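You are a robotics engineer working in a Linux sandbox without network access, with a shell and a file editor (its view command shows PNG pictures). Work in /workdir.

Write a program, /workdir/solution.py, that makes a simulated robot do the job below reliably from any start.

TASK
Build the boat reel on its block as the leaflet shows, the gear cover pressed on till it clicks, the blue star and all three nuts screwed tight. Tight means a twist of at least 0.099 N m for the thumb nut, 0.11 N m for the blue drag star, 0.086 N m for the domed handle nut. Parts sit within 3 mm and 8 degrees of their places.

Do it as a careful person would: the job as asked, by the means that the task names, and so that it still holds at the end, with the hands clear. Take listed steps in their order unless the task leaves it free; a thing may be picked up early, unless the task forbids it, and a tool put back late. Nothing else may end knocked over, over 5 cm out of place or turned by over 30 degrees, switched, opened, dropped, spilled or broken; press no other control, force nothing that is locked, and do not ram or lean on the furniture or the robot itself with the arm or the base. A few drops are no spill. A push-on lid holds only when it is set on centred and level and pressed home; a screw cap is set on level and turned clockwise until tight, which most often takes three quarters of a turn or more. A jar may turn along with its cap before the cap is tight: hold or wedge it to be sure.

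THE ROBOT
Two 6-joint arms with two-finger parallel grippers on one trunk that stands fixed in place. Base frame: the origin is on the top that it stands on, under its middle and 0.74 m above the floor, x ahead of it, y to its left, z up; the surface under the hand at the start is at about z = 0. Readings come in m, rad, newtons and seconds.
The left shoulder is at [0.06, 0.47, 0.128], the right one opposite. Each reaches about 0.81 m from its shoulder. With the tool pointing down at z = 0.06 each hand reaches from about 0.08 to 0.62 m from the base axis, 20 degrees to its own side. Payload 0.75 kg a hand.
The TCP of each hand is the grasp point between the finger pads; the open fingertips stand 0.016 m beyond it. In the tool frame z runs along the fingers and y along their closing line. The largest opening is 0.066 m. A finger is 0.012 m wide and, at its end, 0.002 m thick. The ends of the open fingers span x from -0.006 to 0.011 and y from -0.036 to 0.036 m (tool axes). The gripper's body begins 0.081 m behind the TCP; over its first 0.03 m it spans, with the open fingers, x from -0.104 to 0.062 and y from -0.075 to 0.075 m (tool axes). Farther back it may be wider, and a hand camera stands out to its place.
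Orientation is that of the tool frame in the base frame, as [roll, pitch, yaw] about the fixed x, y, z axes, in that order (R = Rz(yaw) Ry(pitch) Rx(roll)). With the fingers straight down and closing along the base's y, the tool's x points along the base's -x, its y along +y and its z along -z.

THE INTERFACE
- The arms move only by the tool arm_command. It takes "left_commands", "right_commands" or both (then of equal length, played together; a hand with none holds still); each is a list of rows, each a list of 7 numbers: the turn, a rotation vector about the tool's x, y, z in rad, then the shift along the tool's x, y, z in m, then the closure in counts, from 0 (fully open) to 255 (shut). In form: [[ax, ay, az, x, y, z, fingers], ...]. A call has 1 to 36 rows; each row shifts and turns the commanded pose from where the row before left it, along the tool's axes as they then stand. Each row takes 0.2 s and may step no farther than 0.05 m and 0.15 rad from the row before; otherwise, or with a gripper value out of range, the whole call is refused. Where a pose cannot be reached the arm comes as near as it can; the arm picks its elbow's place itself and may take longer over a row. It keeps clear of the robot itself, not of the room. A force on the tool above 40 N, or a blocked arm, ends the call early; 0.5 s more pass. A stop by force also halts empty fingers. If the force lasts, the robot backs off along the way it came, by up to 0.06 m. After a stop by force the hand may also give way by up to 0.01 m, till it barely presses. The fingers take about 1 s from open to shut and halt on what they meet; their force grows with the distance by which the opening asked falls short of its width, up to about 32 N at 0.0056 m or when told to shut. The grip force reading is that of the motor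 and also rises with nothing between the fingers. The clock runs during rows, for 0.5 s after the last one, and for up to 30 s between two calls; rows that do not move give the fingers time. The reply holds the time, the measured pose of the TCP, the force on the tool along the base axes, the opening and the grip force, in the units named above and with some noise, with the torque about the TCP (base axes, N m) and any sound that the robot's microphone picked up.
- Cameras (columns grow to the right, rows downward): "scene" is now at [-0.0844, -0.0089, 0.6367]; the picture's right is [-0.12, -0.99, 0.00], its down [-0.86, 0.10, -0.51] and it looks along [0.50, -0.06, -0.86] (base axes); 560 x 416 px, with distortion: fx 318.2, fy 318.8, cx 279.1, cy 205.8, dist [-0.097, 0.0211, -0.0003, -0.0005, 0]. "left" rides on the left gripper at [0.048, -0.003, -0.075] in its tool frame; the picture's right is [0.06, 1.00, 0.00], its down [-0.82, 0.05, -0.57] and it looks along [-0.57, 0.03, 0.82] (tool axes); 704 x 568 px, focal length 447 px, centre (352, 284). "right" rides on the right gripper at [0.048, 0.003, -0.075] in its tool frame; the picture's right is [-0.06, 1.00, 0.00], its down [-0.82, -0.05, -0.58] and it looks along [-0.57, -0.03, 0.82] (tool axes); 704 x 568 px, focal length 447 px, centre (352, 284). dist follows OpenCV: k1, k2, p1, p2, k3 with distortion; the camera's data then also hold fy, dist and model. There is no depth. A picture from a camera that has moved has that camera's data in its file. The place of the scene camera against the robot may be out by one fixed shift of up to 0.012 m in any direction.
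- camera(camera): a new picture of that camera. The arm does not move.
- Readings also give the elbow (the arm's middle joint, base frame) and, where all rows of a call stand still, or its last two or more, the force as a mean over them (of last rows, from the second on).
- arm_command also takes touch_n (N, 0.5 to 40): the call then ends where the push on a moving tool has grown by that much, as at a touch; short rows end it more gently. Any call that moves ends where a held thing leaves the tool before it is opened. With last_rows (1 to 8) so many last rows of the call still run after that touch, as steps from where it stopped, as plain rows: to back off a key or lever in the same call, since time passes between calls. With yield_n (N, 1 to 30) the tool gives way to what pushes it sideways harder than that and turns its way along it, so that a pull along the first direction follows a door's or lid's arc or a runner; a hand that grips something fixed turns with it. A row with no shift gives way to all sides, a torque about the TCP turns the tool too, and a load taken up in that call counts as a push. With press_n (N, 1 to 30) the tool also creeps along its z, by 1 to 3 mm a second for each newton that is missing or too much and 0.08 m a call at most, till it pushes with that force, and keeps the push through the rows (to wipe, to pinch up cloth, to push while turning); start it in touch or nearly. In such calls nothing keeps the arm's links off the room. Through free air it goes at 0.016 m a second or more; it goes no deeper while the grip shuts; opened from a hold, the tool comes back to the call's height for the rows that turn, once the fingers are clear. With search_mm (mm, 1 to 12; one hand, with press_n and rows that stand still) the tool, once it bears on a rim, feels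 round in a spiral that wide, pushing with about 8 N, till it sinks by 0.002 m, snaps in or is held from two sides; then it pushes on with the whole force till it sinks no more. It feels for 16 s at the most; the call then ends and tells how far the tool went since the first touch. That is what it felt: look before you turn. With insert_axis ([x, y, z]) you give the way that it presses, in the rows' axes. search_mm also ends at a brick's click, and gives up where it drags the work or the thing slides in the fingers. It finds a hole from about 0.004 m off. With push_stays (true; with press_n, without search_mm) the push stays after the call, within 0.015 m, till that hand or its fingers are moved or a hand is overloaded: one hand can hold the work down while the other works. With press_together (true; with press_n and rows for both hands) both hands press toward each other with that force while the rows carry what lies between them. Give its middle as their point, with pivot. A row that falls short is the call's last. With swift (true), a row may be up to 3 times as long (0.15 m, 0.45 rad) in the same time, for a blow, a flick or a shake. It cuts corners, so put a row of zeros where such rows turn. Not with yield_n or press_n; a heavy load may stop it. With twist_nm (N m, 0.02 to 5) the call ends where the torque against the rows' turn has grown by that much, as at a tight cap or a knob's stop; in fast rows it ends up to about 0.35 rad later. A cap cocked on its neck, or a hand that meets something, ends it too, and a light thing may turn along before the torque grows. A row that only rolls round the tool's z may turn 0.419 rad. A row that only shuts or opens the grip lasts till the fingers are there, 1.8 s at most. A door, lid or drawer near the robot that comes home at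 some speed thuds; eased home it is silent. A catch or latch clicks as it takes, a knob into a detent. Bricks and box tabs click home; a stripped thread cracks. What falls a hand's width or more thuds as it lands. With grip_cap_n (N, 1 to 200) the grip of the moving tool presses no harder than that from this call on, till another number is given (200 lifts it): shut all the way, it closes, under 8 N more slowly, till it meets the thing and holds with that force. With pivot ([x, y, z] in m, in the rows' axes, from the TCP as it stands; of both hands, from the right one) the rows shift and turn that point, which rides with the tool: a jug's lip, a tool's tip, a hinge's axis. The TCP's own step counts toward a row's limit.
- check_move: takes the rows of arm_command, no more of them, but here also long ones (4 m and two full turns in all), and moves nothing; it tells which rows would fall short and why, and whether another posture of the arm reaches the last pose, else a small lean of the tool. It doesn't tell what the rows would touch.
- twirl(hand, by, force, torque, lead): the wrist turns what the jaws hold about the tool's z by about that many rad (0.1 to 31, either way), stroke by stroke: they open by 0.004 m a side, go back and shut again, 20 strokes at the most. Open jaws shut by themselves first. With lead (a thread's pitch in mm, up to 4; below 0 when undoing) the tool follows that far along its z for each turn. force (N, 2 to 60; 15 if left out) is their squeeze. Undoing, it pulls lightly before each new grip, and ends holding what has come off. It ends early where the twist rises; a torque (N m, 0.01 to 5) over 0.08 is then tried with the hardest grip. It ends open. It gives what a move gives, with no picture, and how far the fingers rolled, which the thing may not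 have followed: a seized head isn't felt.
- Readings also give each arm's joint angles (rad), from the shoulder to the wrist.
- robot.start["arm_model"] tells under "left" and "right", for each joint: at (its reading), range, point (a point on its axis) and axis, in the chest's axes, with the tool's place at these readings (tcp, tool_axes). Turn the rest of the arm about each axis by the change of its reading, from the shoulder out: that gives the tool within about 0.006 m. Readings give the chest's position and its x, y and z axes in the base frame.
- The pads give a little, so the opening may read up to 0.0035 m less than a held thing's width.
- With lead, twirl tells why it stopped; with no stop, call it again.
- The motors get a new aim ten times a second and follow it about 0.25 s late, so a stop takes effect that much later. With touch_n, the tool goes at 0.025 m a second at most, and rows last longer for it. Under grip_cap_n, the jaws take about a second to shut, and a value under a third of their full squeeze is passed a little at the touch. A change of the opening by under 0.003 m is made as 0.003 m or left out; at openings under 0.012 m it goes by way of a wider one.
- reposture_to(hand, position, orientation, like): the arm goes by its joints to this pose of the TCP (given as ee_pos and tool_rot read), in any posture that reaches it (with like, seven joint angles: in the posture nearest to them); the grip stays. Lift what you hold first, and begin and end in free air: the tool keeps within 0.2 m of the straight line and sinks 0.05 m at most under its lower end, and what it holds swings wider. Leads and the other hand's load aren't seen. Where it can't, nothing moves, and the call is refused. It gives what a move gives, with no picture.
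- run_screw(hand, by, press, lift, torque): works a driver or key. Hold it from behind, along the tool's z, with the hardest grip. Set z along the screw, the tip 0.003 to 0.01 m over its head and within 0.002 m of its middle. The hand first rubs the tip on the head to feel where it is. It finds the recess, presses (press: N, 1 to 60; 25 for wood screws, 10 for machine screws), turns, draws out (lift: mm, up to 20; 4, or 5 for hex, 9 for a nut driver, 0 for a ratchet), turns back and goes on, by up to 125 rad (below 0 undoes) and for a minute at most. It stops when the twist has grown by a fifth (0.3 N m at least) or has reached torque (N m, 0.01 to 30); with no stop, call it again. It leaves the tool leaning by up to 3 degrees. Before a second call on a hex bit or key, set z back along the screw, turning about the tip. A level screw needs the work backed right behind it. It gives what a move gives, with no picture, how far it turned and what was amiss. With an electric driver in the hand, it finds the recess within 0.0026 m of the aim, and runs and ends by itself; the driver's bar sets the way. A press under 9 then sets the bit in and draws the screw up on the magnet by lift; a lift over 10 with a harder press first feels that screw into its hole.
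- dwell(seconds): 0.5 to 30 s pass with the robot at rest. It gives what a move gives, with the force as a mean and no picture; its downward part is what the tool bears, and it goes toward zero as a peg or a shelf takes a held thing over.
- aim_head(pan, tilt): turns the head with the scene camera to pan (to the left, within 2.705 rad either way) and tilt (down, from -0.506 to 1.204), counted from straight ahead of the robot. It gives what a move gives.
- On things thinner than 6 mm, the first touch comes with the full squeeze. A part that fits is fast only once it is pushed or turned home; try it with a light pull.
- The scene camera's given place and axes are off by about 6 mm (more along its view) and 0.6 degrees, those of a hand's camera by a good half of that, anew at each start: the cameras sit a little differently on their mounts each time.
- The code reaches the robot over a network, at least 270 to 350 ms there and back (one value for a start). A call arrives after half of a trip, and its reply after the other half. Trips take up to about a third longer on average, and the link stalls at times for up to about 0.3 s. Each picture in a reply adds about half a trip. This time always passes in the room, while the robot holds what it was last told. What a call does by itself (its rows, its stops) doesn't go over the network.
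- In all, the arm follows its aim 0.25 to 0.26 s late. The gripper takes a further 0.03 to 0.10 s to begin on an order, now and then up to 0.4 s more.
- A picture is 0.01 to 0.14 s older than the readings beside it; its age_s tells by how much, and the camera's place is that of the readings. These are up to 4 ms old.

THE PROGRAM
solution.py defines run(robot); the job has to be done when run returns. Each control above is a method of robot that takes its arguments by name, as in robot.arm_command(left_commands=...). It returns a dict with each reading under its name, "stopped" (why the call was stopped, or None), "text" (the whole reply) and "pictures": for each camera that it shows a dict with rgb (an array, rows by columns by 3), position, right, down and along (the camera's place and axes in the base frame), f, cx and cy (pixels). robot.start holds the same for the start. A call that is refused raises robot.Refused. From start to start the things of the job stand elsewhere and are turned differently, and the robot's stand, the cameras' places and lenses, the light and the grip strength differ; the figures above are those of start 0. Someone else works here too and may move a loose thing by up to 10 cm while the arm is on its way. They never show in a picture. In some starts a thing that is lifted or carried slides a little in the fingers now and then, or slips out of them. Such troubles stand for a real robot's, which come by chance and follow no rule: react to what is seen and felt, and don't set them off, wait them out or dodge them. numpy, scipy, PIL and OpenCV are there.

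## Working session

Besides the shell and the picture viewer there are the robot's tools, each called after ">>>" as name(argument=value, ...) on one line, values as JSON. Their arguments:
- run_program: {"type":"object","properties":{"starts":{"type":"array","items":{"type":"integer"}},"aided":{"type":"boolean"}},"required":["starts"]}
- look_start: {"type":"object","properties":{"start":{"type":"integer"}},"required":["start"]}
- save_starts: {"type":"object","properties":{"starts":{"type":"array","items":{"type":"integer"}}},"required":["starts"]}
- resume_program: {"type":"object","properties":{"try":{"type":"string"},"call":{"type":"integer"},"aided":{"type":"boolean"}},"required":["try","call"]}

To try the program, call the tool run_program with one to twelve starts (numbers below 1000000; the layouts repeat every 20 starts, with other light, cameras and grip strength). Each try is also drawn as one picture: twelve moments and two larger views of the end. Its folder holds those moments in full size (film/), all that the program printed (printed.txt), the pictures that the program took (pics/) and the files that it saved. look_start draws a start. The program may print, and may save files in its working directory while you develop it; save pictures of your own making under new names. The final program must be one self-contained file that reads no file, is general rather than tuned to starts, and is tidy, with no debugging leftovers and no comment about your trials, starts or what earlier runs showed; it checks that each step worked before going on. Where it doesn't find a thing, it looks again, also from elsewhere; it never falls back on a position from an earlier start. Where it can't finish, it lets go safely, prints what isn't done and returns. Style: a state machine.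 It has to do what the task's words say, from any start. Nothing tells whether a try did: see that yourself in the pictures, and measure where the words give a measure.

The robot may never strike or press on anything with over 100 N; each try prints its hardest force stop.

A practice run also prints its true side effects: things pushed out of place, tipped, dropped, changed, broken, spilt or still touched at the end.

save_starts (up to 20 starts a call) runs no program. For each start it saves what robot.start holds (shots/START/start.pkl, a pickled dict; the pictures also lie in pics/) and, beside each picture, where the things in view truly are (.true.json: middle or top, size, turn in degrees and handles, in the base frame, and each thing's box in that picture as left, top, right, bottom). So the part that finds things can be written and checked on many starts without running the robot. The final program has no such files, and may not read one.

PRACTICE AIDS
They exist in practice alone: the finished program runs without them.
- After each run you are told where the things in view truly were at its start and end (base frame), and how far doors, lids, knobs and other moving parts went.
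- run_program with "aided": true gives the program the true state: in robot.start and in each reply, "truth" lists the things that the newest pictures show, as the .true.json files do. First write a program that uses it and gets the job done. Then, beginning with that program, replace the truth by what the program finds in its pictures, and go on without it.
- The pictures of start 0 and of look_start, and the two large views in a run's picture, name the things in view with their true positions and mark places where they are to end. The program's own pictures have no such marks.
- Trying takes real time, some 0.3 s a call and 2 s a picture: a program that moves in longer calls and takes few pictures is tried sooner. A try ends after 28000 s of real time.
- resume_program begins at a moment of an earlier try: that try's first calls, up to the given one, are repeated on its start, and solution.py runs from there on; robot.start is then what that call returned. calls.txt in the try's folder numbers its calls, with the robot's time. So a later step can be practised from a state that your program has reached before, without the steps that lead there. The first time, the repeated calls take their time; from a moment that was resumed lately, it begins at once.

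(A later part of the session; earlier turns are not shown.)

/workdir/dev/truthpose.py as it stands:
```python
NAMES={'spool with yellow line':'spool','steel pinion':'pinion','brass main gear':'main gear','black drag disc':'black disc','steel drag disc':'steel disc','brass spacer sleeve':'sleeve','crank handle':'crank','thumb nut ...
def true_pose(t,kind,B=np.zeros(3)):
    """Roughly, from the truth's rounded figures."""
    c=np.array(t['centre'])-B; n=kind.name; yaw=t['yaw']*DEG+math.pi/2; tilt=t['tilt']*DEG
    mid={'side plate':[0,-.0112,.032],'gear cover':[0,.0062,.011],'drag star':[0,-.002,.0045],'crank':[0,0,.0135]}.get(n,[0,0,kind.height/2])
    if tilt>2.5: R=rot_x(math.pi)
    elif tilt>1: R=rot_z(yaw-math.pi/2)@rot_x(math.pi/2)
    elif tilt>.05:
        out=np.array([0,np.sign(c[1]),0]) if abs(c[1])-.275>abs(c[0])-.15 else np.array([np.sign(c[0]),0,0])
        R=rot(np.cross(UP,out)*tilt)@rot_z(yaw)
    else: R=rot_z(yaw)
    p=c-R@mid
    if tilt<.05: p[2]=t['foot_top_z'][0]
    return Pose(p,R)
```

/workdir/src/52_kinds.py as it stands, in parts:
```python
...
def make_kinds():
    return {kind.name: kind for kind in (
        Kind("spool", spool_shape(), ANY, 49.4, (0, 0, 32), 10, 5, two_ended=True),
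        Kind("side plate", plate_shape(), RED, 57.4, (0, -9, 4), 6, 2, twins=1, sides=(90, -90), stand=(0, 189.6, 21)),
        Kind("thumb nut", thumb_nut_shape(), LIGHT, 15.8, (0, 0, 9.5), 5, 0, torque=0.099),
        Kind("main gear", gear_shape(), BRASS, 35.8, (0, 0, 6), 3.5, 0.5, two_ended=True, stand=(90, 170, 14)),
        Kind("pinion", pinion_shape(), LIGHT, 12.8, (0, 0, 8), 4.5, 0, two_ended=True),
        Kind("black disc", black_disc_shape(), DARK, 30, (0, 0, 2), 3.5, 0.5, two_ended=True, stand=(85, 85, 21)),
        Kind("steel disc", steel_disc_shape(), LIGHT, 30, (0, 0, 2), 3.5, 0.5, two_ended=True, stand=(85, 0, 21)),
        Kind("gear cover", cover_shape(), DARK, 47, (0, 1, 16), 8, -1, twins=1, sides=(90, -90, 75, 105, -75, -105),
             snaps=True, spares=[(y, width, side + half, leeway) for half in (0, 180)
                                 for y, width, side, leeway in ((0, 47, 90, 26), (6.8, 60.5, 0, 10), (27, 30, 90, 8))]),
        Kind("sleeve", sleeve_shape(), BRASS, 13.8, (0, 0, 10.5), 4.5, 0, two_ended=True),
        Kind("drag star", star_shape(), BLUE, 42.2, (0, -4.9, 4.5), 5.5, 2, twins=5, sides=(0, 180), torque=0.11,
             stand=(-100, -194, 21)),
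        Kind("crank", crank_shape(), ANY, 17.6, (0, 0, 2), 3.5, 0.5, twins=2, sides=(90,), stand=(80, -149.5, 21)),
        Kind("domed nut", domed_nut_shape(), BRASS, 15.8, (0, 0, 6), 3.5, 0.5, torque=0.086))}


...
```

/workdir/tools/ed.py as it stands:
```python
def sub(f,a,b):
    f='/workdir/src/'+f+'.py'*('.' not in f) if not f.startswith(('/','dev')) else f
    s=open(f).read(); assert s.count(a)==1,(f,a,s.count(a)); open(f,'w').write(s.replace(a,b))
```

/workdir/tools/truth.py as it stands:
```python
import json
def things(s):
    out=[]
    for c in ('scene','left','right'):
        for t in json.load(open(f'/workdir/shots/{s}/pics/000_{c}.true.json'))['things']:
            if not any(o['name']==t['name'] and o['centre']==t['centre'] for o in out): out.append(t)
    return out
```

```bash
cd /workdir; cat src/doc.txt; cat src/55_plan.py; cat src/80_job.py
```

```text
Builds the boat reel on its block, part by part in the leaflet's order.

The arms' readings are too inexact for these small parts, so each picture is fitted with edge models of the
board, the reel and the loose parts, and one Kalman filter keeps the errors of the arms, the cameras' mounts
and the places of the parts. The job itself is the state machine at the end of this file: it finds the parts,
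takes one (setting it down to turn it or hand it over if need be), slides it on to its pin, presses or screws it
home, and sees that it sits before it goes on. Lengths are in m and angles in rad unless noted.
# ---------------------------------------------------------------- planning

REGRASP_COST = 4.0
HOVER = 0.035
SLACK = 2.5 * MM


def disc(radius):
    return cv2.getStructuringElement(cv2.MORPH_ELLIPSE, (2 * radius + 1, 2 * radius + 1))


class Terrain:
    """The height of all that stands on the table, by the millimetre, grown by several margins."""

    CORNER, SIZE = np.array([-0.45, -0.68]), (900, 1360)

    def __init__(self, ground, bodies):
        self.grown = {0: ground.copy()}
        for body in bodies:
            points = body.pose(body.shape.skin)
            np.maximum.at(self.grown[0].reshape(-1), self.cells(points), points[:, 2].astype(np.float32))
        for last, margin in ((0, 1), (1, 3), (3, 6), (6, 12)):
            self.grown[margin] = cv2.dilate(self.grown[last], disc(margin - last))

    @classmethod
    def bare(cls, feet, leaflet):
        """The heights of the board with its stands, the leaflet behind it, the arms' feet and the mast between them."""
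        x, y = np.indices(cls.SIZE) + cls.CORNER[:, None, None] / MM
        heights = np.where((np.abs(x) <= BOARD_HALF[0] / MM) & (np.abs(y) <= BOARD_HALF[1] / MM), BOARD_TOP / MM, 0.0)
        behind, aside = ((x - leaflet.p[0] / MM) * leaflet.R[0, k] + (y - leaflet.p[1] / MM) * leaflet.R[1, k] for k in (0, 1))
        heights = np.maximum(heights, np.clip(LEAFLET_SLOPE * behind + 3, 0, 270) * (np.abs(aside) < 216))
        for cx, cy, half_x, half_y, top in STANDS:
            heights[(np.abs(x - cx) <= half_x) & (np.abs(y - cy) <= half_y)] = top
        mast = np.mean([foot([-SHOULDER[0], 0, 0]) for foot in feet], axis=0)
        posts = [(mast, 72, 20), (mast, 38, 600)] + [(foot.p, *size) for foot in feet for size in ((112, 18), (80, 260))]
        for centre, radius, top in posts:
            heights[np.hypot(x - centre[0] / MM, y - centre[1] / MM) < radius] = top
        return (heights * MM).astype(np.float32)

    def cells(self, points):
        index = ((points[..., :2] - self.CORNER.astype(points.dtype)) * 1000 + 0.5).astype(np.int32)
        return np.clip(index[..., 0], 0, self.SIZE[0] - 1) * self.SIZE[1] + np.clip(index[..., 1], 0, self.SIZE[1] - 1)

    def height(self, points, margin=0):
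        return self.grown[margin].reshape(-1)[self.cells(points)]

    def covers(self, eye, points):
        """Which of the points something that stands on the board or the table hides from the eye."""
        shares = np.linspace(0, 0.95, 50)[:, None, None] ** 2
        rays = points + shares * (eye - points)
        return (self.height(rays, 3) > np.maximum(rays[..., 2], BOARD_TOP + 1 * MM)).any(axis=0)

    def headroom(self, points, p, R, margins):
        """For each margin and tool pose: how far the lowest of the tool's points is over the terrain."""
        world = points.astype(np.float32) @ R.astype(np.float32).transpose(0, 2, 1) + p.astype(np.float32)[:, None]
        cells = self.cells(world)
        return [(world[..., 2] - self.grown[margin].reshape(-1)[cells]).min(axis=1) for margin in margins]

    def crowding(self, fingers, p, R):
        """The cost of being near things at these tool poses; infinite at a collision."""
        costs = []
        for first in range(0, len(p), 500):
            some = slice(first, first + 500)
            at1, at3, at6 = self.headroom(fingers, p[some], R[some], (1, 3, 6))
            hand6, hand12 = self.headroom(HAND_POINTS, p[some], R[some], (6, 12))
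            cost = 1.5 * (at1 < 1.9 * MM) + 2.0 * (at3 < 0.5 * MM) + 0.7 * (at6 < 0) + 1.5 * (hand12 < 12 * MM)
            costs.append(np.where((at1 < 0.9 * MM) | (hand6 < 4 * MM), np.inf, cost))
        return np.concatenate(costs) if costs else np.zeros(0)

    def free_spots(self, radius, count=8):
        """Places on the board with room round them, spread over its middle."""
        free = cv2.distanceTransform((np.abs(self.grown[0] - BOARD_TOP) < 1 * MM).astype(np.uint8), cv2.DIST_L2, 5) * MM
        grid = np.array([(x, y, BOARD_TOP) for x in np.arange(-0.09, 0.11, 0.008) for y in np.arange(-0.24, 0.241, 0.008)])
        room = free.reshape(-1)[self.cells(grid)] - radius
        worth = np.where(room > 12 * MM, np.minimum(room, 0.035) - 0.1 * np.abs(grid[:, 1]), -np.inf)
        spots = []
        while len(spots) < count and worth.max() > -np.inf:
            spots.append(grid[np.argmax(worth)])
            worth[np.linalg.norm(grid - spots[-1], axis=1) < 0.055] = -np.inf
        return spots


def approach(R):
    """The way up from a grip that keeps the fingers off the part: square to their closing line."""
    return unit(UP - R[..., 1] * R[..., 2:, 1])


def strain(arm, p, R, care):
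    """The cost of the arm's posture: a stretched arm is inexact, joints need room, and the hand has to clear the shoulder."""
    room, bend = arm.room(p, R), arm.joints_for(p, R)[..., 2]
    corners = (p - arm.shoulder)[..., :2, None] + R[..., :2, :] @ HAND_CORNERS.T
    cost = (care * (np.maximum(1.3 - bend, 0) / 0.3) ** 2 + 0.5 * np.maximum(1 - room / 0.06, 0) ** 2
            + np.clip((0.15 - np.linalg.norm(corners, axis=-2).min(axis=-1)) / 0.018, 0, 3) ** 2)
    return np.where(room > 0.004, cost, np.inf)


def upright(arm, point, pivot):
    """The cost and the orientation, at roll 0, that is as near to upright as the arm can be with the tool's pivot at point."""
    leans = np.array([[0, 0, 0]] + [rot_z(way * DEG)[0] * lean * DEG for lean in np.arange(1, 12) for way in range(0, 360, 30)])
    R = np.array([rot(lean) @ DOWN for lean in leans])
    p = point - R @ pivot
    cost = strain(arm, p, R, 1.0) + 50 * (arm.room(p, R) < 0.01) + np.sum(leans ** 2, axis=1) / (3 * DEG) ** 2
    k = np.argmin(cost)
    return cost[k], R[k] @ rot_z(-arm.mirror * arm.joints_for(p[k], R[k])[5])


def hold_costs(arm, terrain, fingers, poses, holds, rise=HOVER, care=0.5, upright=0.0):
    """The cost of holding a part at each of the poses (rows) by each of the holds (columns), and rising from there."""
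    part_p, part_R = np.array([pose.p for pose in poses]), np.array([pose.R for pose in poses])
    R = (part_R[:, None] @ np.array([hold.R for hold in holds])).reshape(-1, 3, 3)
    p = (part_p[:, None] + np.array([hold.p for hold in holds]) @ part_R.transpose(0, 2, 1)).reshape(-1, 3)
    lean, cost = np.arccos(np.clip(-R[:, 2, 2], -1, 1)), np.full(len(p), np.inf)
    k = np.flatnonzero((lean < 54 * DEG) & (np.abs(R[:, 2, 1]) < 0.48))
    high = p[k] + rise * approach(R[k])
    cost[k] = (np.maximum(strain(arm, p[k], R[k], care), strain(arm, high, R[k], care * (rise != HOVER)))
               + (lean[k] / (35 * DEG)) ** 2 + upright * (lean[k] / (4 * DEG)) ** 2 + 8 * R[k, 2, 1] ** 2)
    k = np.flatnonzero(cost < 60)
    cost[k] += terrain.crowding(fingers, p[k], R[k])
    k = np.flatnonzero((cost < 60) & (np.abs(R[:, 2, 1]) > 0.05))
    cost[k] += terrain.crowding(fingers, p[k] + 0.6 * HOVER * approach(R[k]), R[k])
    return np.where(cost < 60, cost, np.inf).reshape(len(poses), len(holds))


class Plan:
    """The cheapest way to bring a part to its seat: straight, or by setting it down and taking it anew."""

    def __init__(self, arms, terrain, kind, seat, place, straight=True):
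        self.arms, self.terrain, self.kind, self.seat, self.straight = arms, terrain, kind, seat, straight
        spins = ROUND if kind.torque else kind.twins
        self.spins = [Pose(R=rot_z(2 * math.pi * k / spins)) for k in range(spins)]
        self.seats = [place * spin for spin in self.spins]
        self.stages, self.stage_values = [], np.zeros(0)

    def _seat_costs(self, arm, holds, higher=0.0):
        leave = self.seat.leave + (0 if self.kind.torque else higher)
        return hold_costs(arm, self.terrain, self.kind.fingers, [pose.shifted(leave * UP) for pose in self.seats], holds,
                          self.seat.top - leave + 8 * MM, care=2.0, upright=bool(self.kind.torque))

    def _onward(self, arm, holds, higher=0.0):
        """The cost of the rest of the way, for each seat and stage (rows) and each hold (columns), letting go that much higher."""
        costs = self._seat_costs(arm, holds, higher) + (0 if self.straight else np.inf)
        if not self.stages:
            return costs
        stages = [pose.shifted(higher * UP) for pose in self.stages]
        return np.vstack([costs, hold_costs(arm, self.terrain, self.kind.fingers, stages, holds) + self.stage_values[:, None]])

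    def _add_stages(self, tipped):
        """Work out, for places where the part could be set down, what it costs to go on from there."""
        kind, groups = self.kind, []
        for n, spot in enumerate(self.terrain.free_spots(kind.radius)):
            for k in range(12):
                ways = [(Pose(), 0 if kind.twins == ROUND else k)]
                if tipped and kind.rolls:
                    lying = Pose([-kind.height / 2, 0, kind.radius], rot_y(math.pi / 2))
                    ways += [(lying, 20 + k), (lying * Pose(R=rot_z(math.pi)), 20 + k)]
                    ways += [(Pose(kind.height * UP, rot_y(math.pi)), 40)] * (kind.name == "thumb nut")
                self.stages += [Pose(spot, rot_z(k * 30 * DEG)) * way for way, _ in ways]
                groups += [50 * n + group for _, group in ways]
        if not self.stages:
            return
        costs = [hold_costs(arm, self.terrain, kind.fingers, self.stages, kind.holds) for arm in self.arms]
        onward = [self._seat_costs(arm, kind.holds).min(axis=0) for arm in self.arms]
        own = np.array([hold.cost for hold in kind.holds])
        for _ in range(4):
            best = np.full(max(groups) + 1, np.inf)
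            for cost, rest in zip(costs, onward):
                np.minimum.at(best, groups, (cost + own + rest).min(axis=1))
            self.stage_values = best[groups] + REGRASP_COST
            onward = [np.minimum(rest, (cost + self.stage_values[:, None]).min(axis=0)) for cost, rest in zip(costs, onward)]

    def _best_grasp(self, likenesses, holds, shun):
        options, widths = [(np.inf, None)], [hold.width for hold in holds] + [self.kind.height] * bool(self.kind.rolls)
        fingers = finger_points(min(hold.width for hold in holds), min(max(widths) + 6 * MM, OPEN))
        for arm in self.arms:
            picks = hold_costs(arm, self.terrain, fingers, likenesses, holds) + [hold.cost for hold in holds]
            for R in (R for shunned_arm, R in shun if shunned_arm is arm):
                alike = np.einsum("lij,hij->lh", [like.R.T @ R for like in likenesses], [hold.R for hold in holds]) > 2.85
                picks += 4.0 * alike
            usable = [k for k in np.argsort(picks.min(axis=0))[:80] if np.isfinite(picks[:, k].min())]
            if usable:
                totals = picks[:, usable].min(axis=0) + self._onward(arm, [holds[k] for k in usable]).min(axis=0)
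                k = usable[np.argmin(totals)]
                options.append((totals.min(), (arm, likenesses[np.argmin(picks[:, k])], holds[k], picks[:, k].min())))
        return min(options, key=lambda option: option[0])

    def grasp(self, pose, shun=()):
        """The arm, a likeness of the part's pose and the hold on that; or None. Tool poses like those in shun cost more."""
        likenesses = self.kind.likenesses(pose)
        self.cost, best = self._best_grasp(likenesses, self.kind.holds, shun)
        if self.cost > REGRASP_COST + 1:
            self._add_stages(tipped=pose.tilt > 60 * DEG)
            self.cost, best = self._best_grasp(likenesses, self.kind.holds, shun)
        if best is None or best[3] > 5:
            self.cost, best = min((self.cost, best), self._best_grasp(likenesses, self.kind.odd_holds(), shun),
                                  key=lambda option: option[0])
        if best is None:
            self.straight = False
            self.cost, best = self._best_grasp(likenesses, self.kind.rough_holds(), shun)
        return best and best[:3]

    def destination(self, arm, hold):
        """Where to bring the part that the arm holds so: its seat and its turn there, or no seat and a pose; or None."""
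        def onward():
            return np.minimum(self._onward(arm, [hold]), self._onward(arm, [hold], SLACK) + 2)[:, 0]

        costs = onward()
        if costs.min() > REGRASP_COST + 3 and not self.stages:
            self._add_stages(tipped=hold.R[2, 2] > -0.6)
            costs = onward()
        best = np.argmin(costs)
        return (self.seat if best < len(self.seats) else None, (self.spins + self.stages)[best]) if np.isfinite(costs[best]) else None


def route(arm, terrain, goal, points):
    """Joint readings that lead the tool up, over everything with these of its points, and down to goal."""
    end = arm.joints_for(goal.p, goal.R)
    count = math.ceil(max(np.abs((end - arm.q) * [20, 20, 16, 10, 10, 8]).max(), 1))
    plain = [arm.pose_at(q) for q in np.linspace(arm.q, end, count + 1)]
    R = np.array([pose.R for pose in plain])
    wrists = np.array([pose.p for pose in plain]) - HAND * R[:, :, 2] - arm.shoulder
    reach, lifts = np.maximum(np.linalg.norm(wrists, axis=1), 0.58), np.zeros(count + 1)
    for _ in range(4):
        height = wrists[:, 2] + lifts
        inward = np.minimum(np.sqrt(np.maximum(reach ** 2 - height ** 2, 0)) / np.linalg.norm(wrists[:, :2], axis=1), 1)
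        p = arm.shoulder + np.c_[wrists[:, :2] * inward[:, None], height] + HAND * R[:, :, 2]
        lack = 12 * MM - terrain.headroom(points, p, R, (12,))[0]
        if lack.max() < 1 * MM:
            break
        needs = maximum_filter1d(lifts + np.clip(lack, 0, 0.12), 3)
        lifts = np.minimum(np.maximum.accumulate(needs), np.maximum.accumulate(needs[::-1])[::-1])
    across = np.clip(arm.joints_for(p, R), JOINTS_LOW - 0.1, JOINTS_HIGH)
    across[:, 5] = np.linspace(arm.q[5], end[5], count + 1)
    rise = arm.line(arm.q, arm.pose_at(across[0]), 0.025, False) if lifts[0] > 1 * MM else []
    return rise + list(across[1:]) + arm.line(across[-1], goal, 0.02, True)


def vantage(arm, terrain, point, distance, shun=()):
    """The cost and the tool pose of a good view of the point from that far, unlike the views from the eyes in shun."""
    mount = arm.camera.place.value
    R = np.array([level(yaw * DEG) @ rot_y(lean * DEG) for yaw in range(0, 360, 15) for lean in (-10, 0, 10, 20, 30)])
    p = point - R @ mount([0, -0.1 * distance, distance])
    sights = unit(p + R @ mount.p - point)
    cost = strain(arm, p, R, 0.3) + 4 * (1 - sights[:, 2]) + 0.15 * np.abs(arm.joints_for(p, R) - arm.q).sum(axis=1)
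    for eye in shun:
        cost += 3 * np.exp((sights @ unit(eye - point) - 1) / 0.1)
    rays = point + np.linspace(0.015, distance, 30)[:, None, None] * sights
    cost += 3 * (terrain.height(rays, 6) > rays[..., 2] + 10 * MM).any(axis=0)
    cost[p[:, 2] < 0.09] = np.inf
    cost[terrain.headroom(np.vstack([HAND_POINTS, finger_points(OPEN, OPEN)]), p, R, (12,))[0] < 25 * MM] = np.inf
    return cost.min(), Pose(p[np.argmin(cost)], R[np.argmin(cost)])
# ---------------------------------------------------------------- the job, as a state machine

State = enum.Enum("State", "SET_UP SEARCH CHOOSE PICK CARRY SET_DOWN FIT PRESS SCREW CHECK RECOVER FINISH END")

PATIENCE = 10


class Job:
    """Each state is a method that gives the next state. Trouble in any of them leads to RECOVER."""

    def __init__(self, robot):
        self.robot, self.cell = robot, None
        self.todo, self.awkward = list(SEATS), None
        self.hand, self.plan, self.grasp = None, None, None
        self.views, self.hints, self.lost_at = [], [], None
        self.troubles, self.picks, self.carries, self.shun = 0, 0, 0, []

    def run(self):
        state = State.SET_UP
        while state is not State.END:
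            try:
                state = getattr(self, state.name.lower())()
            except (Trouble, self.robot.Refused) as trouble:
                print(f"{state.name}: {trouble}")
                self.troubles += 1
                state = State.END if state is State.FINISH else State.RECOVER if self.troubles < PATIENCE else State.FINISH
        left = [seat.kind for seat in self.todo]
        print("Not done: " + ", ".join(left) if left else "The reel is built.")

    def set_up(self):
        """Find the board, and learn the errors of both arms and their cameras."""
        cell = Cell(self.robot)
        cell.find_board()
        self.views = [view for arm in cell.arms for view in cell.calibrate(arm)]
        self.cell = cell
        return State.SEARCH

    def search(self):
        """Look for the parts whose place is not known; a second time more thoroughly."""
        cell = self.cell
        for thorough in (False, True):
            search = Search(cell, self.lost_at, thorough)
            for view in self.views:
                search.study(view)
            for kind, host, places in self.hints + [(kind, cell.board, [kind.stand]) for kind in cell.missing if kind.stand]:
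                if search.lacks(kind):
                    search.expect(kind, host, places)
            search.run()
            self.views = []
            if not cell.missing or (self.awkward is not None and self.loose(self.todo[0])):
                break
        self.hints = [hint for hint in self.hints if hint[0] in cell.missing]
        return State.CHOOSE

    def loose(self, seat):
        return [part for part in self.cell.parts if part.kind.name == seat.kind and not part.seat]

    def choose(self):
        """Decide on the next part and how to take it."""
        cell, self.hand = self.cell, None
        if not self.todo:
            return State.FINISH
        seat, gone = self.todo[0], [part for part in cell.parts if part.doubts >= 2 and not part.seat]
        if gone:
            return self.give_up(gone[0], [(cell.board, [gone[0].pose])])
        if not self.loose(seat):
            self.troubles += 2
            raise Trouble(f"the {seat.kind} is not to be found")
        if self.awkward is None:
            self.awkward = [part for part in cell.parts if cell.hard_to_get_later(part)]
        while self.awkward:
            part = self.awkward.pop()
            if part in cell.parts and self.plan_for([part], cell.seat_for(part), straight=False):
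                return State.PICK
        for part in self.loose(seat):
            state = self.go_on_from_pin(part, seat)
            if state:
                return state
        self.picks += 1
        if self.picks > 14 or not self.plan_for(self.loose(seat), seat):
            part, self.troubles = self.loose(seat)[0], self.troubles + 2
            self.give_up(part, [(cell.board, [part.pose])])
            raise Trouble(f"there is no way to take the {seat.kind}")
        return State.PICK

    def give_up(self, part, hints):
        """Forget where the part is. The search will try the hints first."""
        self.lost_at = part.pose(part.kind.middle)
        self.hints += [(part.kind, host, places) for host, places in hints
                       if np.linalg.norm((host.pose(places[0].p) - part.pose.p)[:2]) < 0.04]
        self.cell.lose(part)
        return State.SEARCH

    def plan_for(self, parts, seat, straight=True):
        """Plan for the easiest of the parts. Tells whether there is a way."""
        cell, options = self.cell, []
        for part in parts:
            plan = Plan(cell.arms, cell.terrain(part), part.kind, seat, cell.place_of(seat), straight)
            grasp = plan.grasp(part.pose, self.shun)
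            options += [(plan, grasp, part)] * bool(grasp)
        if options:
            self.plan, self.grasp, part = min(options, key=lambda option: option[0].cost)
            self.hand = Handling(cell, self.grasp[0], part)
        return bool(options)

    def go_on_from_pin(self, part, seat):
        """The state to go on with if the part is far enough down its pin already."""
        cell, fastened = self.cell, part.kind.torque or part.kind.snaps
        if not cell.sits_on(part, seat, seat.leave + SEATED if fastened else SEATED):
            return None
        part.hand_to(cell.frame)
        if not fastened:
            return self.mounted(part)
        self.hand = Handling(cell, min(cell.arms, key=lambda arm: upright(arm, part.pose(part.kind.grip), TIP * UP)[0]), part)
        self.hand.seat = seat
        return State.SCREW if part.kind.torque else State.PRESS

    def pick(self):
        self.carries = 0
        self.hand.pick(*self.grasp[1:])
        return State.CARRY

    def carry(self):
        """Bring the part over its pin, or over a place from where it can be taken better."""
        hand = self.hand
        self.carries += 1
        self.plan.straight &= self.carries < 4
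        way = self.plan.destination(hand.arm, hand.part.place.value.inv())
        if not way or self.carries > 6:
            hand.put_back()
            raise Trouble(f"the {hand.kind.name} lay badly in the fingers")
        hand.seat, hand.target = way
        if not hand.carry(hand.seat.top + 2 * MM if hand.seat else 4 * MM):
            return State.CARRY
        return State.FIT if hand.seat else State.SET_DOWN

    def set_down(self):
        self.hand.set_down()
        return State.CHOOSE

    def fit(self):
        hand = self.hand
        hand.slide_on()
        return State.SCREW if hand.kind.torque else State.PRESS if hand.kind.snaps else State.CHECK

    def press(self):
        self.hand.snap_on()
        return State.CHECK

    def screw(self):
        self.hand.screw()
        return State.CHECK

    def check(self):
        """Let go, and count the part as mounted once it is seen on its seat."""
        self.hand.leave_seated()
        return self.mounted(self.hand.part)

    def mounted(self, part):
        self.cell.mount(part, self.todo.pop(0))
        self.troubles, self.picks, self.shun = 0, 0, []
        for arm in self.cell.arms:
            arm.clicked = False
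        return State.CHOOSE

    def recover(self):
        """Go on with a part that is still in the hand; otherwise get clear and look for it anew."""
        cell, hand = self.cell, self.hand
        if not cell:
            return State.SET_UP
        if not hand:
            return State.SEARCH
        arm, part = hand.arm, hand.part
        if hand.origin and part.carrier is None and (arm.stopped or np.linalg.norm(arm.pose.p - hand.origin.p) < 0.01):
            self.shun.append((arm, hand.origin.R))
        if part.carrier is arm and hand.home:
            return State.CHECK
        if part.carrier is arm:
            arm.grip(0)
        if hand.held:
            hand.lift_off()
        if hand.held and hand.firm:
            return State.CARRY
        if hand.held:
            hand.put_back()
        self.hand, state = None, self.give_up(part, hand.hints())
        hand.withdraw()
        return state

    def finish(self):
        """Empty the hands and take them away."""
        hand = self.hand
        if hand and hand.held:
            hand.lift_off()
            hand.put_back()
        elif hand:
            hand.withdraw()
        if self.cell and self.cell.working:
            self.cell.travel(self.cell.working, self.cell.parking(self.cell.working))
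        return State.END


def run(robot):
    Job(robot).run()
```

```bash
cd /workdir; cat src/70_hand.py; cat dev/t_moved.py
```

```text
# ---------------------------------------------------------------- handling one part

PITCH, THICKEST_PIN = 1 * MM, 8 * MM
LONG_STROKE, SHORT_STROKE = 4.9, 0.6
FIRST_ROLL, LAST_ROLL = -2.2, 2.8


class Handling:
    """What one arm does with one part."""

    def __init__(self, cell, arm, part):
        self.cell, self.arm, self.part, self.kind = cell, arm, part, part.kind
        self.seat, self.target, self.width = None, Pose(), part.kind.width
        self.origin, self.rest, self.steady, self.puzzles = None, part.pose, None, 0

    @property
    def place(self):
        """Where the part is to go: target counts from its seat, if it has one."""
        return self.cell.place_of(self.seat) * self.target if self.seat else self.target

    @property
    def offset(self):
        """The part's pose as seen from where it is to go."""
        return self.place.inv() * self.part.pose

    @property
    def height(self):
        return self.offset.p[2] if self.seat else self.part.pose.p[2] - self.place.p[2]

    @property
    def held(self):
        return self.part.carrier is self.arm and self.arm.gap > THICKEST_PIN

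    @property
    def firm(self):
        """Whether the fingers are shut across the part as they should be."""
        return -4.5 * MM < self.arm.gap - self.width < 3 * MM and self.puzzles < 2

    @property
    def home(self):
        return self.kind.snaps and self.cell.clicked

    def holding(self, up):
        """The tool pose at which the held part is that far over its place. On the pin, the tool keeps a steady orientation."""
        place = self.place.shifted(up * (self.place.R[:, 2] if self.seat else UP))
        if self.steady is None:
            return place * self.part.place.value.inv()
        return Pose(place.p - self.steady @ self.part.place.value.p, self.steady)

    def lowest(self, up):
        """The least height, from up on, at which the fingers that hold the part stay clear of all else."""
        tool = self.holding(up)
        room = self.cell.terrain(self.part).headroom(self.kind.fingers, tool.p[None], tool.R[None], (1,))[0][0]
        return up + np.clip(1 * MM - room, 0, SLACK)

    def look(self):
        view = self.cell.look(self.arm)
        share, length = view.support[self.part]
        may_slide = self.held or (self.part.carrier is self.cell.frame and self.kind.twins != ROUND)
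        if may_slide and share < 0.62 and length > 8:
            self.refind(view)
        elif self.part in view.absent:
            raise Trouble(f"the {self.kind.name} is not where it was")

    def slides(self):
        """Poses that the part may have slid to: between the fingers, or round its pin."""
        if not self.held:
            return [self.part.pose * Pose(R=rot_z(spin * DEG)) for spin in range(-36, 37, 6)]
        pad = self.arm.pose * Pose(np.array([2.5, 0, 12]) * MM)
        ways = [*itertools.product((-3.5, 0, 3.5), (-3, 0, 3, 6), range(-24, 25, 12)),
                *((0, 0, side * turn) for side in (1, -1) for turn in (36, 48, 60))]
        return [pad * Pose(np.array([x, 0, z]) * MM, rot_y(turn * DEG) @ rot_z(spin * DEG)) * pad.inv() * self.part.pose
                for x, z, turn in ways for spin in ((0,) if self.kind.twins == ROUND else (0, -7, 7))]

    def refind(self, view):
        """The part fits the picture poorly: see whether it has slid to where it fits clearly better."""
        part, known = self.part, [body for body in self.cell.bodies() if body is not self.part]
        fits = [Sighting(self.kind, pose, k > 0, [view], known) for k, pose in enumerate([part.pose] + self.slides())]
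        best = max(fits, key=lambda fit: fit.worth - 0.08 * fit.tipped)
        if best.worth > FAINT and (best.tipped or part in view.absent):
            part.place.value = part.carrier.pose.inv() * best.pose
            self.cell.belief.forget(part.place, spread(1, 2))
            self.cell.look(self.arm)
        elif view.support[part][0] < 0.38:
            self.puzzles += 1
            raise Trouble(f"the {self.kind.name} is not to be made out")

    def check(self):
        if self.arm.stopped or (self.part.carrier is self.arm and not self.held):
            raise Trouble(f"the move with the {self.kind.name} was cut short")

    def opening(self, tool):
        """The widest handy gap for which the fingers have room at this tool pose."""
        terrain = self.cell.terrain(self.part)
        for spare in (14, 11, 8, 6):
            gap = min(self.width + spare * MM, OPEN)
            if terrain.headroom(finger_points(self.width, gap), tool.p[None], tool.R[None], (3,))[0][0] > 0.9 * MM:
                break
        return gap

    def reach(self, goal, gap):
        """Come down to a tool pose, which goal() gives anew after each look, with the fingers that far apart."""
        def over(up):
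            return goal().shifted(up * approach(goal().R))

        self.cell.travel(self.arm, over(HOVER))
        self.arm.grip(gap, 0)
        for up, pace in ((0.4 * HOVER, 0.01), (0, 0.005)):
            self.look()
            self.arm.go(over(up), pace=pace)
            self.check()

    def close(self):
        self.arm.grip(0)
        if not self.firm:
            raise Trouble(f"the fingers did not close on the {self.kind.name}")

    def pick(self, likeness, hold):
        arm, part = self.arm, self.part
        part.place.value, self.width, self.origin = likeness, hold.width, likeness * hold
        self.reach(lambda: part.pose * hold, self.opening(self.origin))
        self.look()
        arm.settle(part.pose * hold, TIP * UP, 0.6 * MM, 3)
        self.close()
        part.hand_to(arm)
        part.loosen(0.7, 1.5, 0.4)
        self.look()
        self.rise(0.025)
        self.check()
        part.loosen(0.4, 1, 0.3)
        self.look()

    def rise(self, way):
        self.arm.go(self.arm.pose.shifted(way * approach(self.arm.pose.R)), pace=0.008)

    def carry(self, up):
        """Bring the part over its place. Tells whether it still lies in the fingers as before."""
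        before, self.steady = self.part.place.value, None
        self.cell.travel(self.arm, self.holding(up + 12 * MM))
        self.check()
        self.part.loosen(0.6, 1.5, 0.4)
        self.look()
        slide = before.inv() * self.part.place.value
        if np.linalg.norm(slide(self.kind.grip) - self.kind.grip) > 2 * MM or slide.tilt > 4 * DEG:
            return False
        self.arm.go(self.holding(up + 1 * MM), pace=0.005)
        self.check()
        self.part.loosen(0.2, 0.5)
        self.look()
        return True

    def centre(self, up):
        """Hold the part exactly over its place."""
        for _ in range(3):
            self.arm.settle(self.holding(up), self.part.place.value.p, 0.35 * MM, 4)
            self.check()
            self.look()
            if np.linalg.norm(self.offset.p[:2]) < 0.45 * MM:
                break

    def lower(self, up):
        """Lower the part to about that height, a short way at a time, as long as it follows."""
        count = math.ceil(max(self.height - up - 3 * MM, 0) / (15 * MM))
        for step in np.linspace(self.height, up, count + 1)[1:]:
            self.arm.go(self.holding(step), pace=2.5 * MM, free=False)
            self.check()
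            if self.height > step + 6 * MM:
                break

    def ease_down(self, up):
        """Lower the part by its last few millimetres, as straight as the arm can."""
        point = self.part.place.value.p
        if 0.5 * MM < self.height - up < 12 * MM:
            self.arm.edge(self.holding(up)(point) - self.arm.pose(point), point=point, free=False)
            self.check()

    def press(self, force, **options):
        """Push straight down on the part's place."""
        axis = self.arm.pose.R.T @ -self.place.R[:, 2]
        self.arm.send([self.arm.still] * (2 if options else 15), press_n=force, insert_axis=axis.tolist(), **options)
        self.part.loosen(0.7, 2)
        self.cell.jolt()
        if not self.home:
            self.look()

    def slide_on(self):
        """Lower the part along its pin. It is centred over each rim, and feels for the way where it catches there."""
        seat = self.seat
        self.centre(seat.top + 2 * MM)
        self.steady, leave = self.holding(0).R, self.lowest(seat.leave)
        for rim in seat.rims:
            if self.height > rim + 5 * MM:
                self.lower(rim + 3 * MM)
                self.centre(rim + 2 * MM)
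            self.ease_down(max(rim - 5 * MM, leave - 1.5 * MM))
            self.pass_down(max(rim - 1.7 * MM, leave + 1 * MM))
        self.lower(leave + 2 * MM)
        self.ease_down(leave - 1 * MM * bool(self.kind.torque))
        if self.kind.torque:
            self.pass_down(leave + 2.5 * MM)

    def pass_down(self, height):
        """See to it that the part is below that height, and upright."""
        if self.height > height:
            self.press(6, search_mm=2)
        if self.height > height or self.offset.tilt > 7 * DEG:
            raise Trouble(f"the {self.kind.name} does not go on to its pin")

    def set_down(self):
        """Stand or lay the part on the board, and see where it has come to rest."""
        part, middle = self.part, self.kind.middle
        self.ease_down(self.lowest(-1 * MM))
        self.let_go()
        R = turn_between(part.pose.R @ self.target.R[2], UP) @ part.pose.R
        part.place.value = Pose(np.r_[part.pose(middle)[:2], self.target(middle)[2]] - R @ middle, R)
        self.cell.belief.forget(part.place, spread(1.2, 1, 0.4, 3))
        self.look()

    def let_go(self):
        """Open the fingers and rise clear of the part."""
        self.arm.grip(self.opening(self.arm.pose), 1)
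        if self.part.carrier is self.arm:
            self.part.hand_to(self.seat and self.cell.frame)
        self.rise(0.03)

    def lift_off(self):
        """Raise the held part, so far that it is off its pin if it was on it."""
        near = self.seat and np.linalg.norm(self.offset.p[:2]) < 0.02
        self.rise(max(self.seat.top - self.height if near else 0, 0) + 0.012)

    def put_back(self):
        """Let the part go just over where it was taken from, however it lies in the fingers."""
        points = (self.origin * self.part.place.value)(self.part.shape.skin)
        up = max((self.cell.terrain().height(points) - points[:, 2]).max(), 0) + 1 * MM
        self.seat = None
        self.cell.travel(self.arm, self.origin.shifted((up + HOVER) * UP))
        self.arm.go(self.origin.shifted(up * UP), pace=0.005, free=False)
        self.let_go()

    def withdraw(self):
        """Get the hand clear of whatever it has shut on."""
        if self.arm.closure == 255:
            self.arm.grip(self.arm.gap + 8 * MM, 1)
        self.rise(0.035)

    def hints(self):
        """Hosts and places on them where the part may be once it is out of the hand: on its pin, level or wedged, or where it lay."""
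        frame, hints = self.cell.frame, [(self.cell.board, [self.rest])]
        if not self.seat:
            return hints
        seat, heights = frame.pose.inv() * self.place, np.arange(0, self.seat.top + 2 * MM, 3 * MM)
        yaws = [self.offset.yaw + turn for turn in (0, -0.3, 0.3, -0.6, 0.6)][:1 if self.kind.twins == ROUND else None]
        tilts = [rot(rot_z(way * DEG)[0] * tilt * DEG) for tilt, step in ((12, 60), (28, 45)) for way in range(0, 360, step)]
        return [(frame, [seat * Pose(up * UP, rot_z(yaw)) for up in heights for yaw in yaws]),
                (frame, [seat * Pose(up * UP, R @ rot_z(yaws[0])) for up in heights[1::2] for R in tilts])] + hints

    def leave_seated(self):
        """Let go, and see whether the part has come to lie on its seat."""
        part = self.part
        self.let_go()
        part.place.value = self.cell.frame.pose.inv() * self.place * Pose(R=rot_z(self.offset.yaw))
        self.cell.belief.forget(part.place, spread(0.5, 1, 1.5, 2))
        self.cell.jolt()
        self.look()
        if not self.cell.sits_on(part, self.seat, SEATED):
            raise Trouble(f"the {self.kind.name} does not sit on its seat")

    def snap_on(self):
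        """Press the cover home till it clicks: in the grip first, then with the fingertips on its top."""
        arm, part = self.arm, self.part
        for force in (20, 24):
            if self.held and not self.home:
                self.press(force)
        if not self.home:
            if self.held:
                self.let_go()
            top = (self.kind.height + 3 * MM) * UP
            R = upright(arm, part.pose(top), TIP * UP)[1]
            R = R @ rot_z(wrap(Pose(R=R @ DOWN).yaw - part.pose.yaw, math.pi))
            self.reach(lambda: Pose(part.pose(top) - R @ (TIP * UP), R), 0.025)
            self.press(30)
            self.rise(0.035)
        if not self.home:
            raise Trouble(f"the {self.kind.name} has not clicked")

    def _rolled(self, R, roll, pivot, sunk=0.0):
        """The tool rolled from the orientation R, with its point pivot on the part's axis."""
        R = R @ rot_z(roll)
        return Pose(self.place([0, 0, max(self.height - sunk, 0) + self.kind.grip[2]]) - R @ pivot, R)

    def _stroke(self, poses, twist):
        """Turn the nut by leading the tool through the poses. Tells whether the twist stopped it."""
        arm, part, first, roll = self.arm, self.part, self.arm.pose, self.arm.roll
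        arm.drive([arm.joints_for(pose.p, pose.R) for pose in poses], free=False, rest=3, twist_nm=twist)
        turned = arm.roll - roll + wrap(-Pose(R=arm.pose.R @ first.R.T).yaw - arm.roll + roll)
        sunk = min(turned * PITCH / (2 * math.pi), max(self.height, 0))
        part.place.value *= Pose(-sunk * UP, rot_z(-turned))
        part.loosen(0.2, 0.5, 0.5, 4)
        self.cell.jolt()
        if arm.stopped and "torque" not in arm.stopped:
            raise Trouble(f"the stroke with the {self.kind.name} was cut short")
        return bool(arm.stopped)

    def _regrip(self, R, roll, pivot):
        """Open, go round the nut to about that roll and take it anew."""
        arm, kind, centred = self.arm, self.kind, pivot * [1, 0, 1]
        gap = min(2 * kind.radius + 10 * MM, OPEN)
        if kind.twins != ROUND:
            roll += wrap(Pose(R=R @ rot_z(roll) @ DOWN).yaw - self.part.pose.yaw + 0.3, 2 * math.pi / kind.twins) - 0.3
        if np.linalg.norm(arm.pose(pivot) - self._rolled(R, roll, pivot)(pivot)) > 0.015:
            self.reach(lambda: self._rolled(R, roll, pivot), gap)
        else:
            arm.grip(gap, 0)
            if abs(roll - arm.roll) > 0.3:
                arm.settle(self._rolled(R, arm.roll, centred).shifted(3 * MM * UP), centred, 1 * MM, 2)
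                arm.roll_to(roll)
        self.look()
        arm.settle(self._rolled(R, roll, pivot), pivot, 0.8 * MM, 3)
        self.close()

    def screw(self):
        """Turn the nut down its thread in long strokes, make sure of the stop, then tighten it twice.

        Each stroke has a fresh grip, except on a star that is down: that can no longer turn to meet the fingers.
        """
        arm, part, kind = self.arm, self.part, self.kind
        if self.held:
            part.hand_to(self.cell.frame)
            axis = Pose(part.pose.p, self.place.R)
            poses = (axis * Pose(-turn * PITCH / (2 * math.pi) * UP, rot_z(-turn)) * axis.inv() * arm.pose
                     for turn in np.arange(0.144, LONG_STROKE, 0.144))
            poses = list(itertools.takewhile(lambda pose: arm.room(pose.p, pose.R) > 0.01, poses))
            if len(poses) > 2:
                self._stroke(poses, 1.5 * kind.torque)
        pivot = np.array([0.5 * MM, -kind.grip[1], TIP - kind.depth * MM])
        R = upright(arm, self.place((self.seat.leave / 2 + kind.grip[2]) * UP), pivot)[1]
        stops, long_strokes = 0, 0
        while stops < 4:
            long_strokes += not stops
            if long_strokes > 16:
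                raise Trouble(f"the {kind.name} does not get tight")
            if not (stops and kind.twins != ROUND and self.height < 1.7 * MM and arm.roll < LAST_ROLL - SHORT_STROKE):
                pivot[0] = 2.5 * MM if stops else 0.5 * MM
                self._regrip(R, arm.roll if stops and arm.roll < 1.2 else FIRST_ROLL, pivot)
            way, step = (SHORT_STROKE, 0.06) if stops else (min(LONG_STROKE, LAST_ROLL - arm.roll), 0.144)
            stopped = self._stroke([self._rolled(R, arm.roll + turn, pivot, turn * PITCH / (2 * math.pi))
                                    for turn in np.arange(step, way, step)], (1.3 if stops < 2 else 2.1) * kind.torque)
            stops = stops + 1 if stopped or stops >= 2 else 0
"""How often is there no way to take a part that has been moved by 5 to 10 cm?"""
import sys; sys.path.insert(0,'/workdir/dev')
from t_plan import *
def cases(layouts,seed,per=3):
    for s in layouts:
        rng=np.random.default_rng(1000*seed+s); cell=make(s,s+seed)
        for seat in SEATS:
            part=([p for p in cell.parts if p.kind.name==seat.kind and not p.seat]+[None])[0]
            if not part: continue
            if not part.kind.stand:
                terrain=cell.terrain(part); p0=part.pose; n=0
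                for _ in range(60):
                    R=p0.R if p0.tilt<5*DEG or p0.tilt>60*DEG else rot_z(p0.yaw)
                    R=rot_z(rng.uniform(-.3,.3))@R
                    c=p0(part.kind.middle)+rot_z(rng.uniform(0,7))[0]*rng.uniform(.05,.1)
                    pts=(part.shape.skin-part.kind.middle)@R.T+c
                    h=terrain.height(pts,6)
                    if h.max()>BOARD_TOP+1e-4 or h.max()-terrain.height(pts).min()>1e-3: continue
                    c[2]+=h.max()-pts[:,2].min()
                    yield s,cell,terrain,part,seat,Pose(c-R@part.kind.middle,R),cell.base.inv()(c)
                    n+=1
                    if n==per: break
            part.place.value=cell.place_of(seat); part.seat=seat
if __name__=='__main__':
    N=F=0; t0=time.time()
    for s,cell,terrain,part,seat,pose,c in cases(eval(sys.argv[1]),int(sys.argv[2])):
        plan=Plan(cell.arms,terrain,part.kind,seat,cell.place_of(seat)); g=plan.grasp(pose); N+=1
        if not g or not plan.straight: F+=not g; print(s,part.kind.name,(c*1e3).round(),'tilt %.0f yaw %.0f'%(pose.tilt/DEG,pose.yaw/DEG),'cost %.1f'%plan.cost,g and "w %.0f bank %.0f lean %.0f"%(g[2].width*1e3,math.asin((g[1]*g[2]).R[2,1])/DEG,math.acos(-(g[1]*g[2]).R[2,2])/DEG),flush=True)
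    print(F,'of',N,time.time()-t0)
```

```bash
cd /workdir; python - <<'E'
import sys; sys.path.insert(0,'tools')
from ed import sub
sub('52_kinds.py','''             snaps=True, spares=[(y, width, side + half, leeway) for half in (0, 180)
                                 for y, width, side, leeway in ((0, 47, 90, 26), (6.8, 60.5, 0, 10), (27, 30, 90, 8))]),''',
'''             snaps=True, spares=((0, 47, 90, 26), (0, 47, -90, 26), (6.8, 60.5, 0, 10), (6.8, 60.5, 180, 10))),''')
E
cp dev/job_full.py dev/job.py; nproc; (time python dev/t_moved.py "range(20)" 0) 2>&1 | tail -40
```

```text
2
3 thumb nut [112. -46.  22.] tilt 0 yaw -37 cost inf None
4 domed nut [70. 49.  6.] tilt 0 yaw -55 cost inf None
6 thumb nut [  5. 333.   7.] tilt 90 yaw -88 cost inf None
15 gear cover [  77. -304.   11.] tilt 0 yaw -133 cost 12.4 w 60 bank 3 lean 17
18 gear cover [ -23. -126.   11.] tilt 0 yaw 62 cost 17.4 w 47 bank 2 lean 51
18 gear cover [  34. -257.   11.] tilt 0 yaw 43 cost 12.1 w 47 bank -8 lean 24
3 of 420 35.079894065856934

real	0m35.912s
user	0m34.962s
sys	0m0.951s
```

```bash
cd /workdir; cat tools/build.py; cat tools/ends.py; cat dev/t_plan.py | head -80
```

```text
"""Joins src/*.py into one self-contained file."""
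import glob,sys
doc=open('/workdir/src/doc.txt').read().strip()
parts=[open(f).read().strip('\n') for f in sorted(glob.glob('/workdir/src/*.py'))]
open(sys.argv[1] if len(sys.argv)>1 else '/workdir/solution.py','w').write('"""'+doc+'\n"""\n'+'\n\n\n'.join(parts)+'\n')
"""Montage of the last hand pictures of each try of a batch."""
import sys,glob,cv2,numpy as np
run=sys.argv[1]; back=int(sys.argv[2]) if len(sys.argv)>2 else 1
tiles=[]
for d in sorted(glob.glob(f'runs/{run}_start*'),key=lambda d:int(d.split('start')[1])):
    ps=sorted(glob.glob(d+'/pics/*.png'),key=lambda p:int(p.split('/')[-1].split('_')[0]))
    im=cv2.imread(ps[-back]); im=cv2.resize(im[60:560,100:600],(400,400),interpolation=cv2.INTER_AREA)
    cv2.putText(im,d.split('start')[1],(5,25),0,0.9,(0,255,255),2); tiles.append(im)
while len(tiles)%4: tiles.append(tiles[0]*0)
cv2.imwrite('pics/m.png',np.vstack([np.hstack(tiles[i:i+4]) for i in range(0,len(tiles),4)]))
import sys,time; sys.path.insert(0,'/workdir/dev'); sys.path.insert(0,'/workdir/tools')
from lib import *; import lib
from truth import things
exec(open('/workdir/dev/truthpose.py').read())
class R0: start=pickle.load(open('/workdir/shots/0/start.pkl','rb'))
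def make(s,seed):
    rng=np.random.default_rng(seed); T=things(s); B=np.array([t for t in T if t['name']=='steel drag disc'][0]['centre'])*[1,1,0]-[.085,0,0]
    cell=Cell(R0); cell.base=Pose(-B)
    for a in cell.arms: a.base.value=cell.base; a.offsets.value=rng.normal(size=6)*np.array([1.3,1,1.2,3,1.8,3])*DEG
    l=([t for t in T if 'leaflet' in t['name']]+[dict(centre=B+[.289,0,0],yaw=-90)])[0]; cell.leaflet.place.value=Pose((np.array(l['centre'])-B-[.0965,0,0])*[1,1,0],rot_z((l['yaw']+90)*DEG)); cell.map_ground()
    for t in T:
        if t['name'] in NAMES: k=cell.kinds[NAMES[t['name']]]; cell.parts.append(Part(cell.belief,k,true_pose(t,k,B),spread(1,1))); cell.missing.remove(k)
    return cell
def trial(s,seed):
    job=Job(R0); job.cell=cell=make(s,seed); out=[]; txt=''
    while job.todo:
        seat=job.todo[0]
        try: job.choose()
        except Trouble as e:
            out.append('!! %s %s'%(e,[(p.pose.p*1e3).round() for p in job.loose(seat)])); part=(job.loose(seat)+[None])[0]
            if not part: job.todo.pop(0); continue
            part.place.value=cell.place_of(seat); job.mounted(part); continue
        arm,like,hold=job.grasp; part=job.hand.part; d=job.plan.destination(arm,hold); lean=lambda P:round(math.acos(-(P*hold).R[2,2])/DEG)
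        dest=cell.place_of(d[0])*d[1] if d[0] else d[1]
        txt+=' %s%d>%d[%.0f]'%(arm.side[0],lean(like),lean(dest),job.plan.cost); part.place.value=dest
        if not job.plan.straight: out.append('EARLY '+part.kind.name+txt); txt=''; continue
        if d[0]:
            if part.kind.torque: c,R=upright(arm,dest(.01*UP),np.array([0,0,.011])); txt+=' u%.0f'%(math.acos(-R[2,2])/DEG)
            out+=[seat.kind.split()[0][:5]+txt]*bool(txt.count('>')!=1 or job.plan.cost>6 or part.kind.torque and lean(dest)>3); txt=''; job.mounted(part)
    print(s,' | '.join(out),flush=True)
if __name__=='__main__':
    t0=time.time()
    for s in eval(sys.argv[1]): trial(s,s+int(sys.argv[2]))
    print(time.time()-t0)
```

```bash
cd /workdir; python dev/t_plan.py "range(20)" 0 2>&1 | tail -24; python tools/build.py; python -m pyflakes solution.py 2>&1 | head; python -c "import solution; print('ok')"; awk 'length>140' solution.py | wc -l; md5sum solution.py; cp solution.py ck/solution_041.py; cp -r src ck/src_041; diff solution.py ck/solution_038.py | wc -l
```

```text
0 domed r5>5[2] u0
1 thumb l50>40[9] l0>0[0] u0
2 spool l5>20[5] r10>10[0]
3 EARLY domed nut r30>30[8] | thumb r30>30[6] l0>0[0] u0 | thumb l50>40[18] l40>50[8] l0>0[0] u0 | drag r5>5[2] u6 | domed r5>5[2] u6
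4 EARLY domed nut r43>43[12] | thumb l40>40[35] l40>50[26] l0>0[16] l40>50[12] l7>7[3] u8
5 
6 thumb l29>29[27] l40>50[8] l0>0[0] u0 | gear r26>40[6] l0>0[0]
7 thumb l20>20[7] l5>5[2] u6 | sleev r8>8[16] l43>47[8]
8 thumb l40>40[34] r50>40[26] r0>0[16] r40>50[12] l7>7[3] u7 | drag r5>5[5] u7 | domed r5>5[5] u7
9 thumb l7>7[5] u8
10 thumb l40>50[13] l5>5[2] u5
11 spool l30>30[6] r10>10[0] | thumb l5>5[2] u6 | domed r7>7[5] u0
12 thumb l0>0[16] l40>50[10] l5>5[2] u6
13 sleev r3>3[7] | domed r20>20[6] r0>0[0] u0
14 thumb l20>20[5] l0>0[0] u1
15 thumb l20>20[6] l0>0[0] u0 | thumb l15>15[13] l9>9[5] u10
16 spool l20>20[5] r10>10[0] | thumb l7>7[3] u8
17 thumb l5>5[4] u1
18 thumb l30>30[9] l7>7[3] u7
19 thumb l0>0[15] l43>47[8] l0>0[0] u0
48.536325454711914
python3.13: No module named pyflakes
ok
0
fc5077b1f37f6fd7b26db31c54d98db8  solution.py
72
```

```bash
cd /workdir; python tools/ends.py 039; ls runs | tail -20
```

```text
038_start88
038_start89
038_start90
038_start91
039_start105
039_start106
039_start111
039_start117
039_start92
039_start93
039_start94
039_start95
039_start96
039_start97
039_start98
039_start99
040_start13
040_start15
040_start18
040_start2
```

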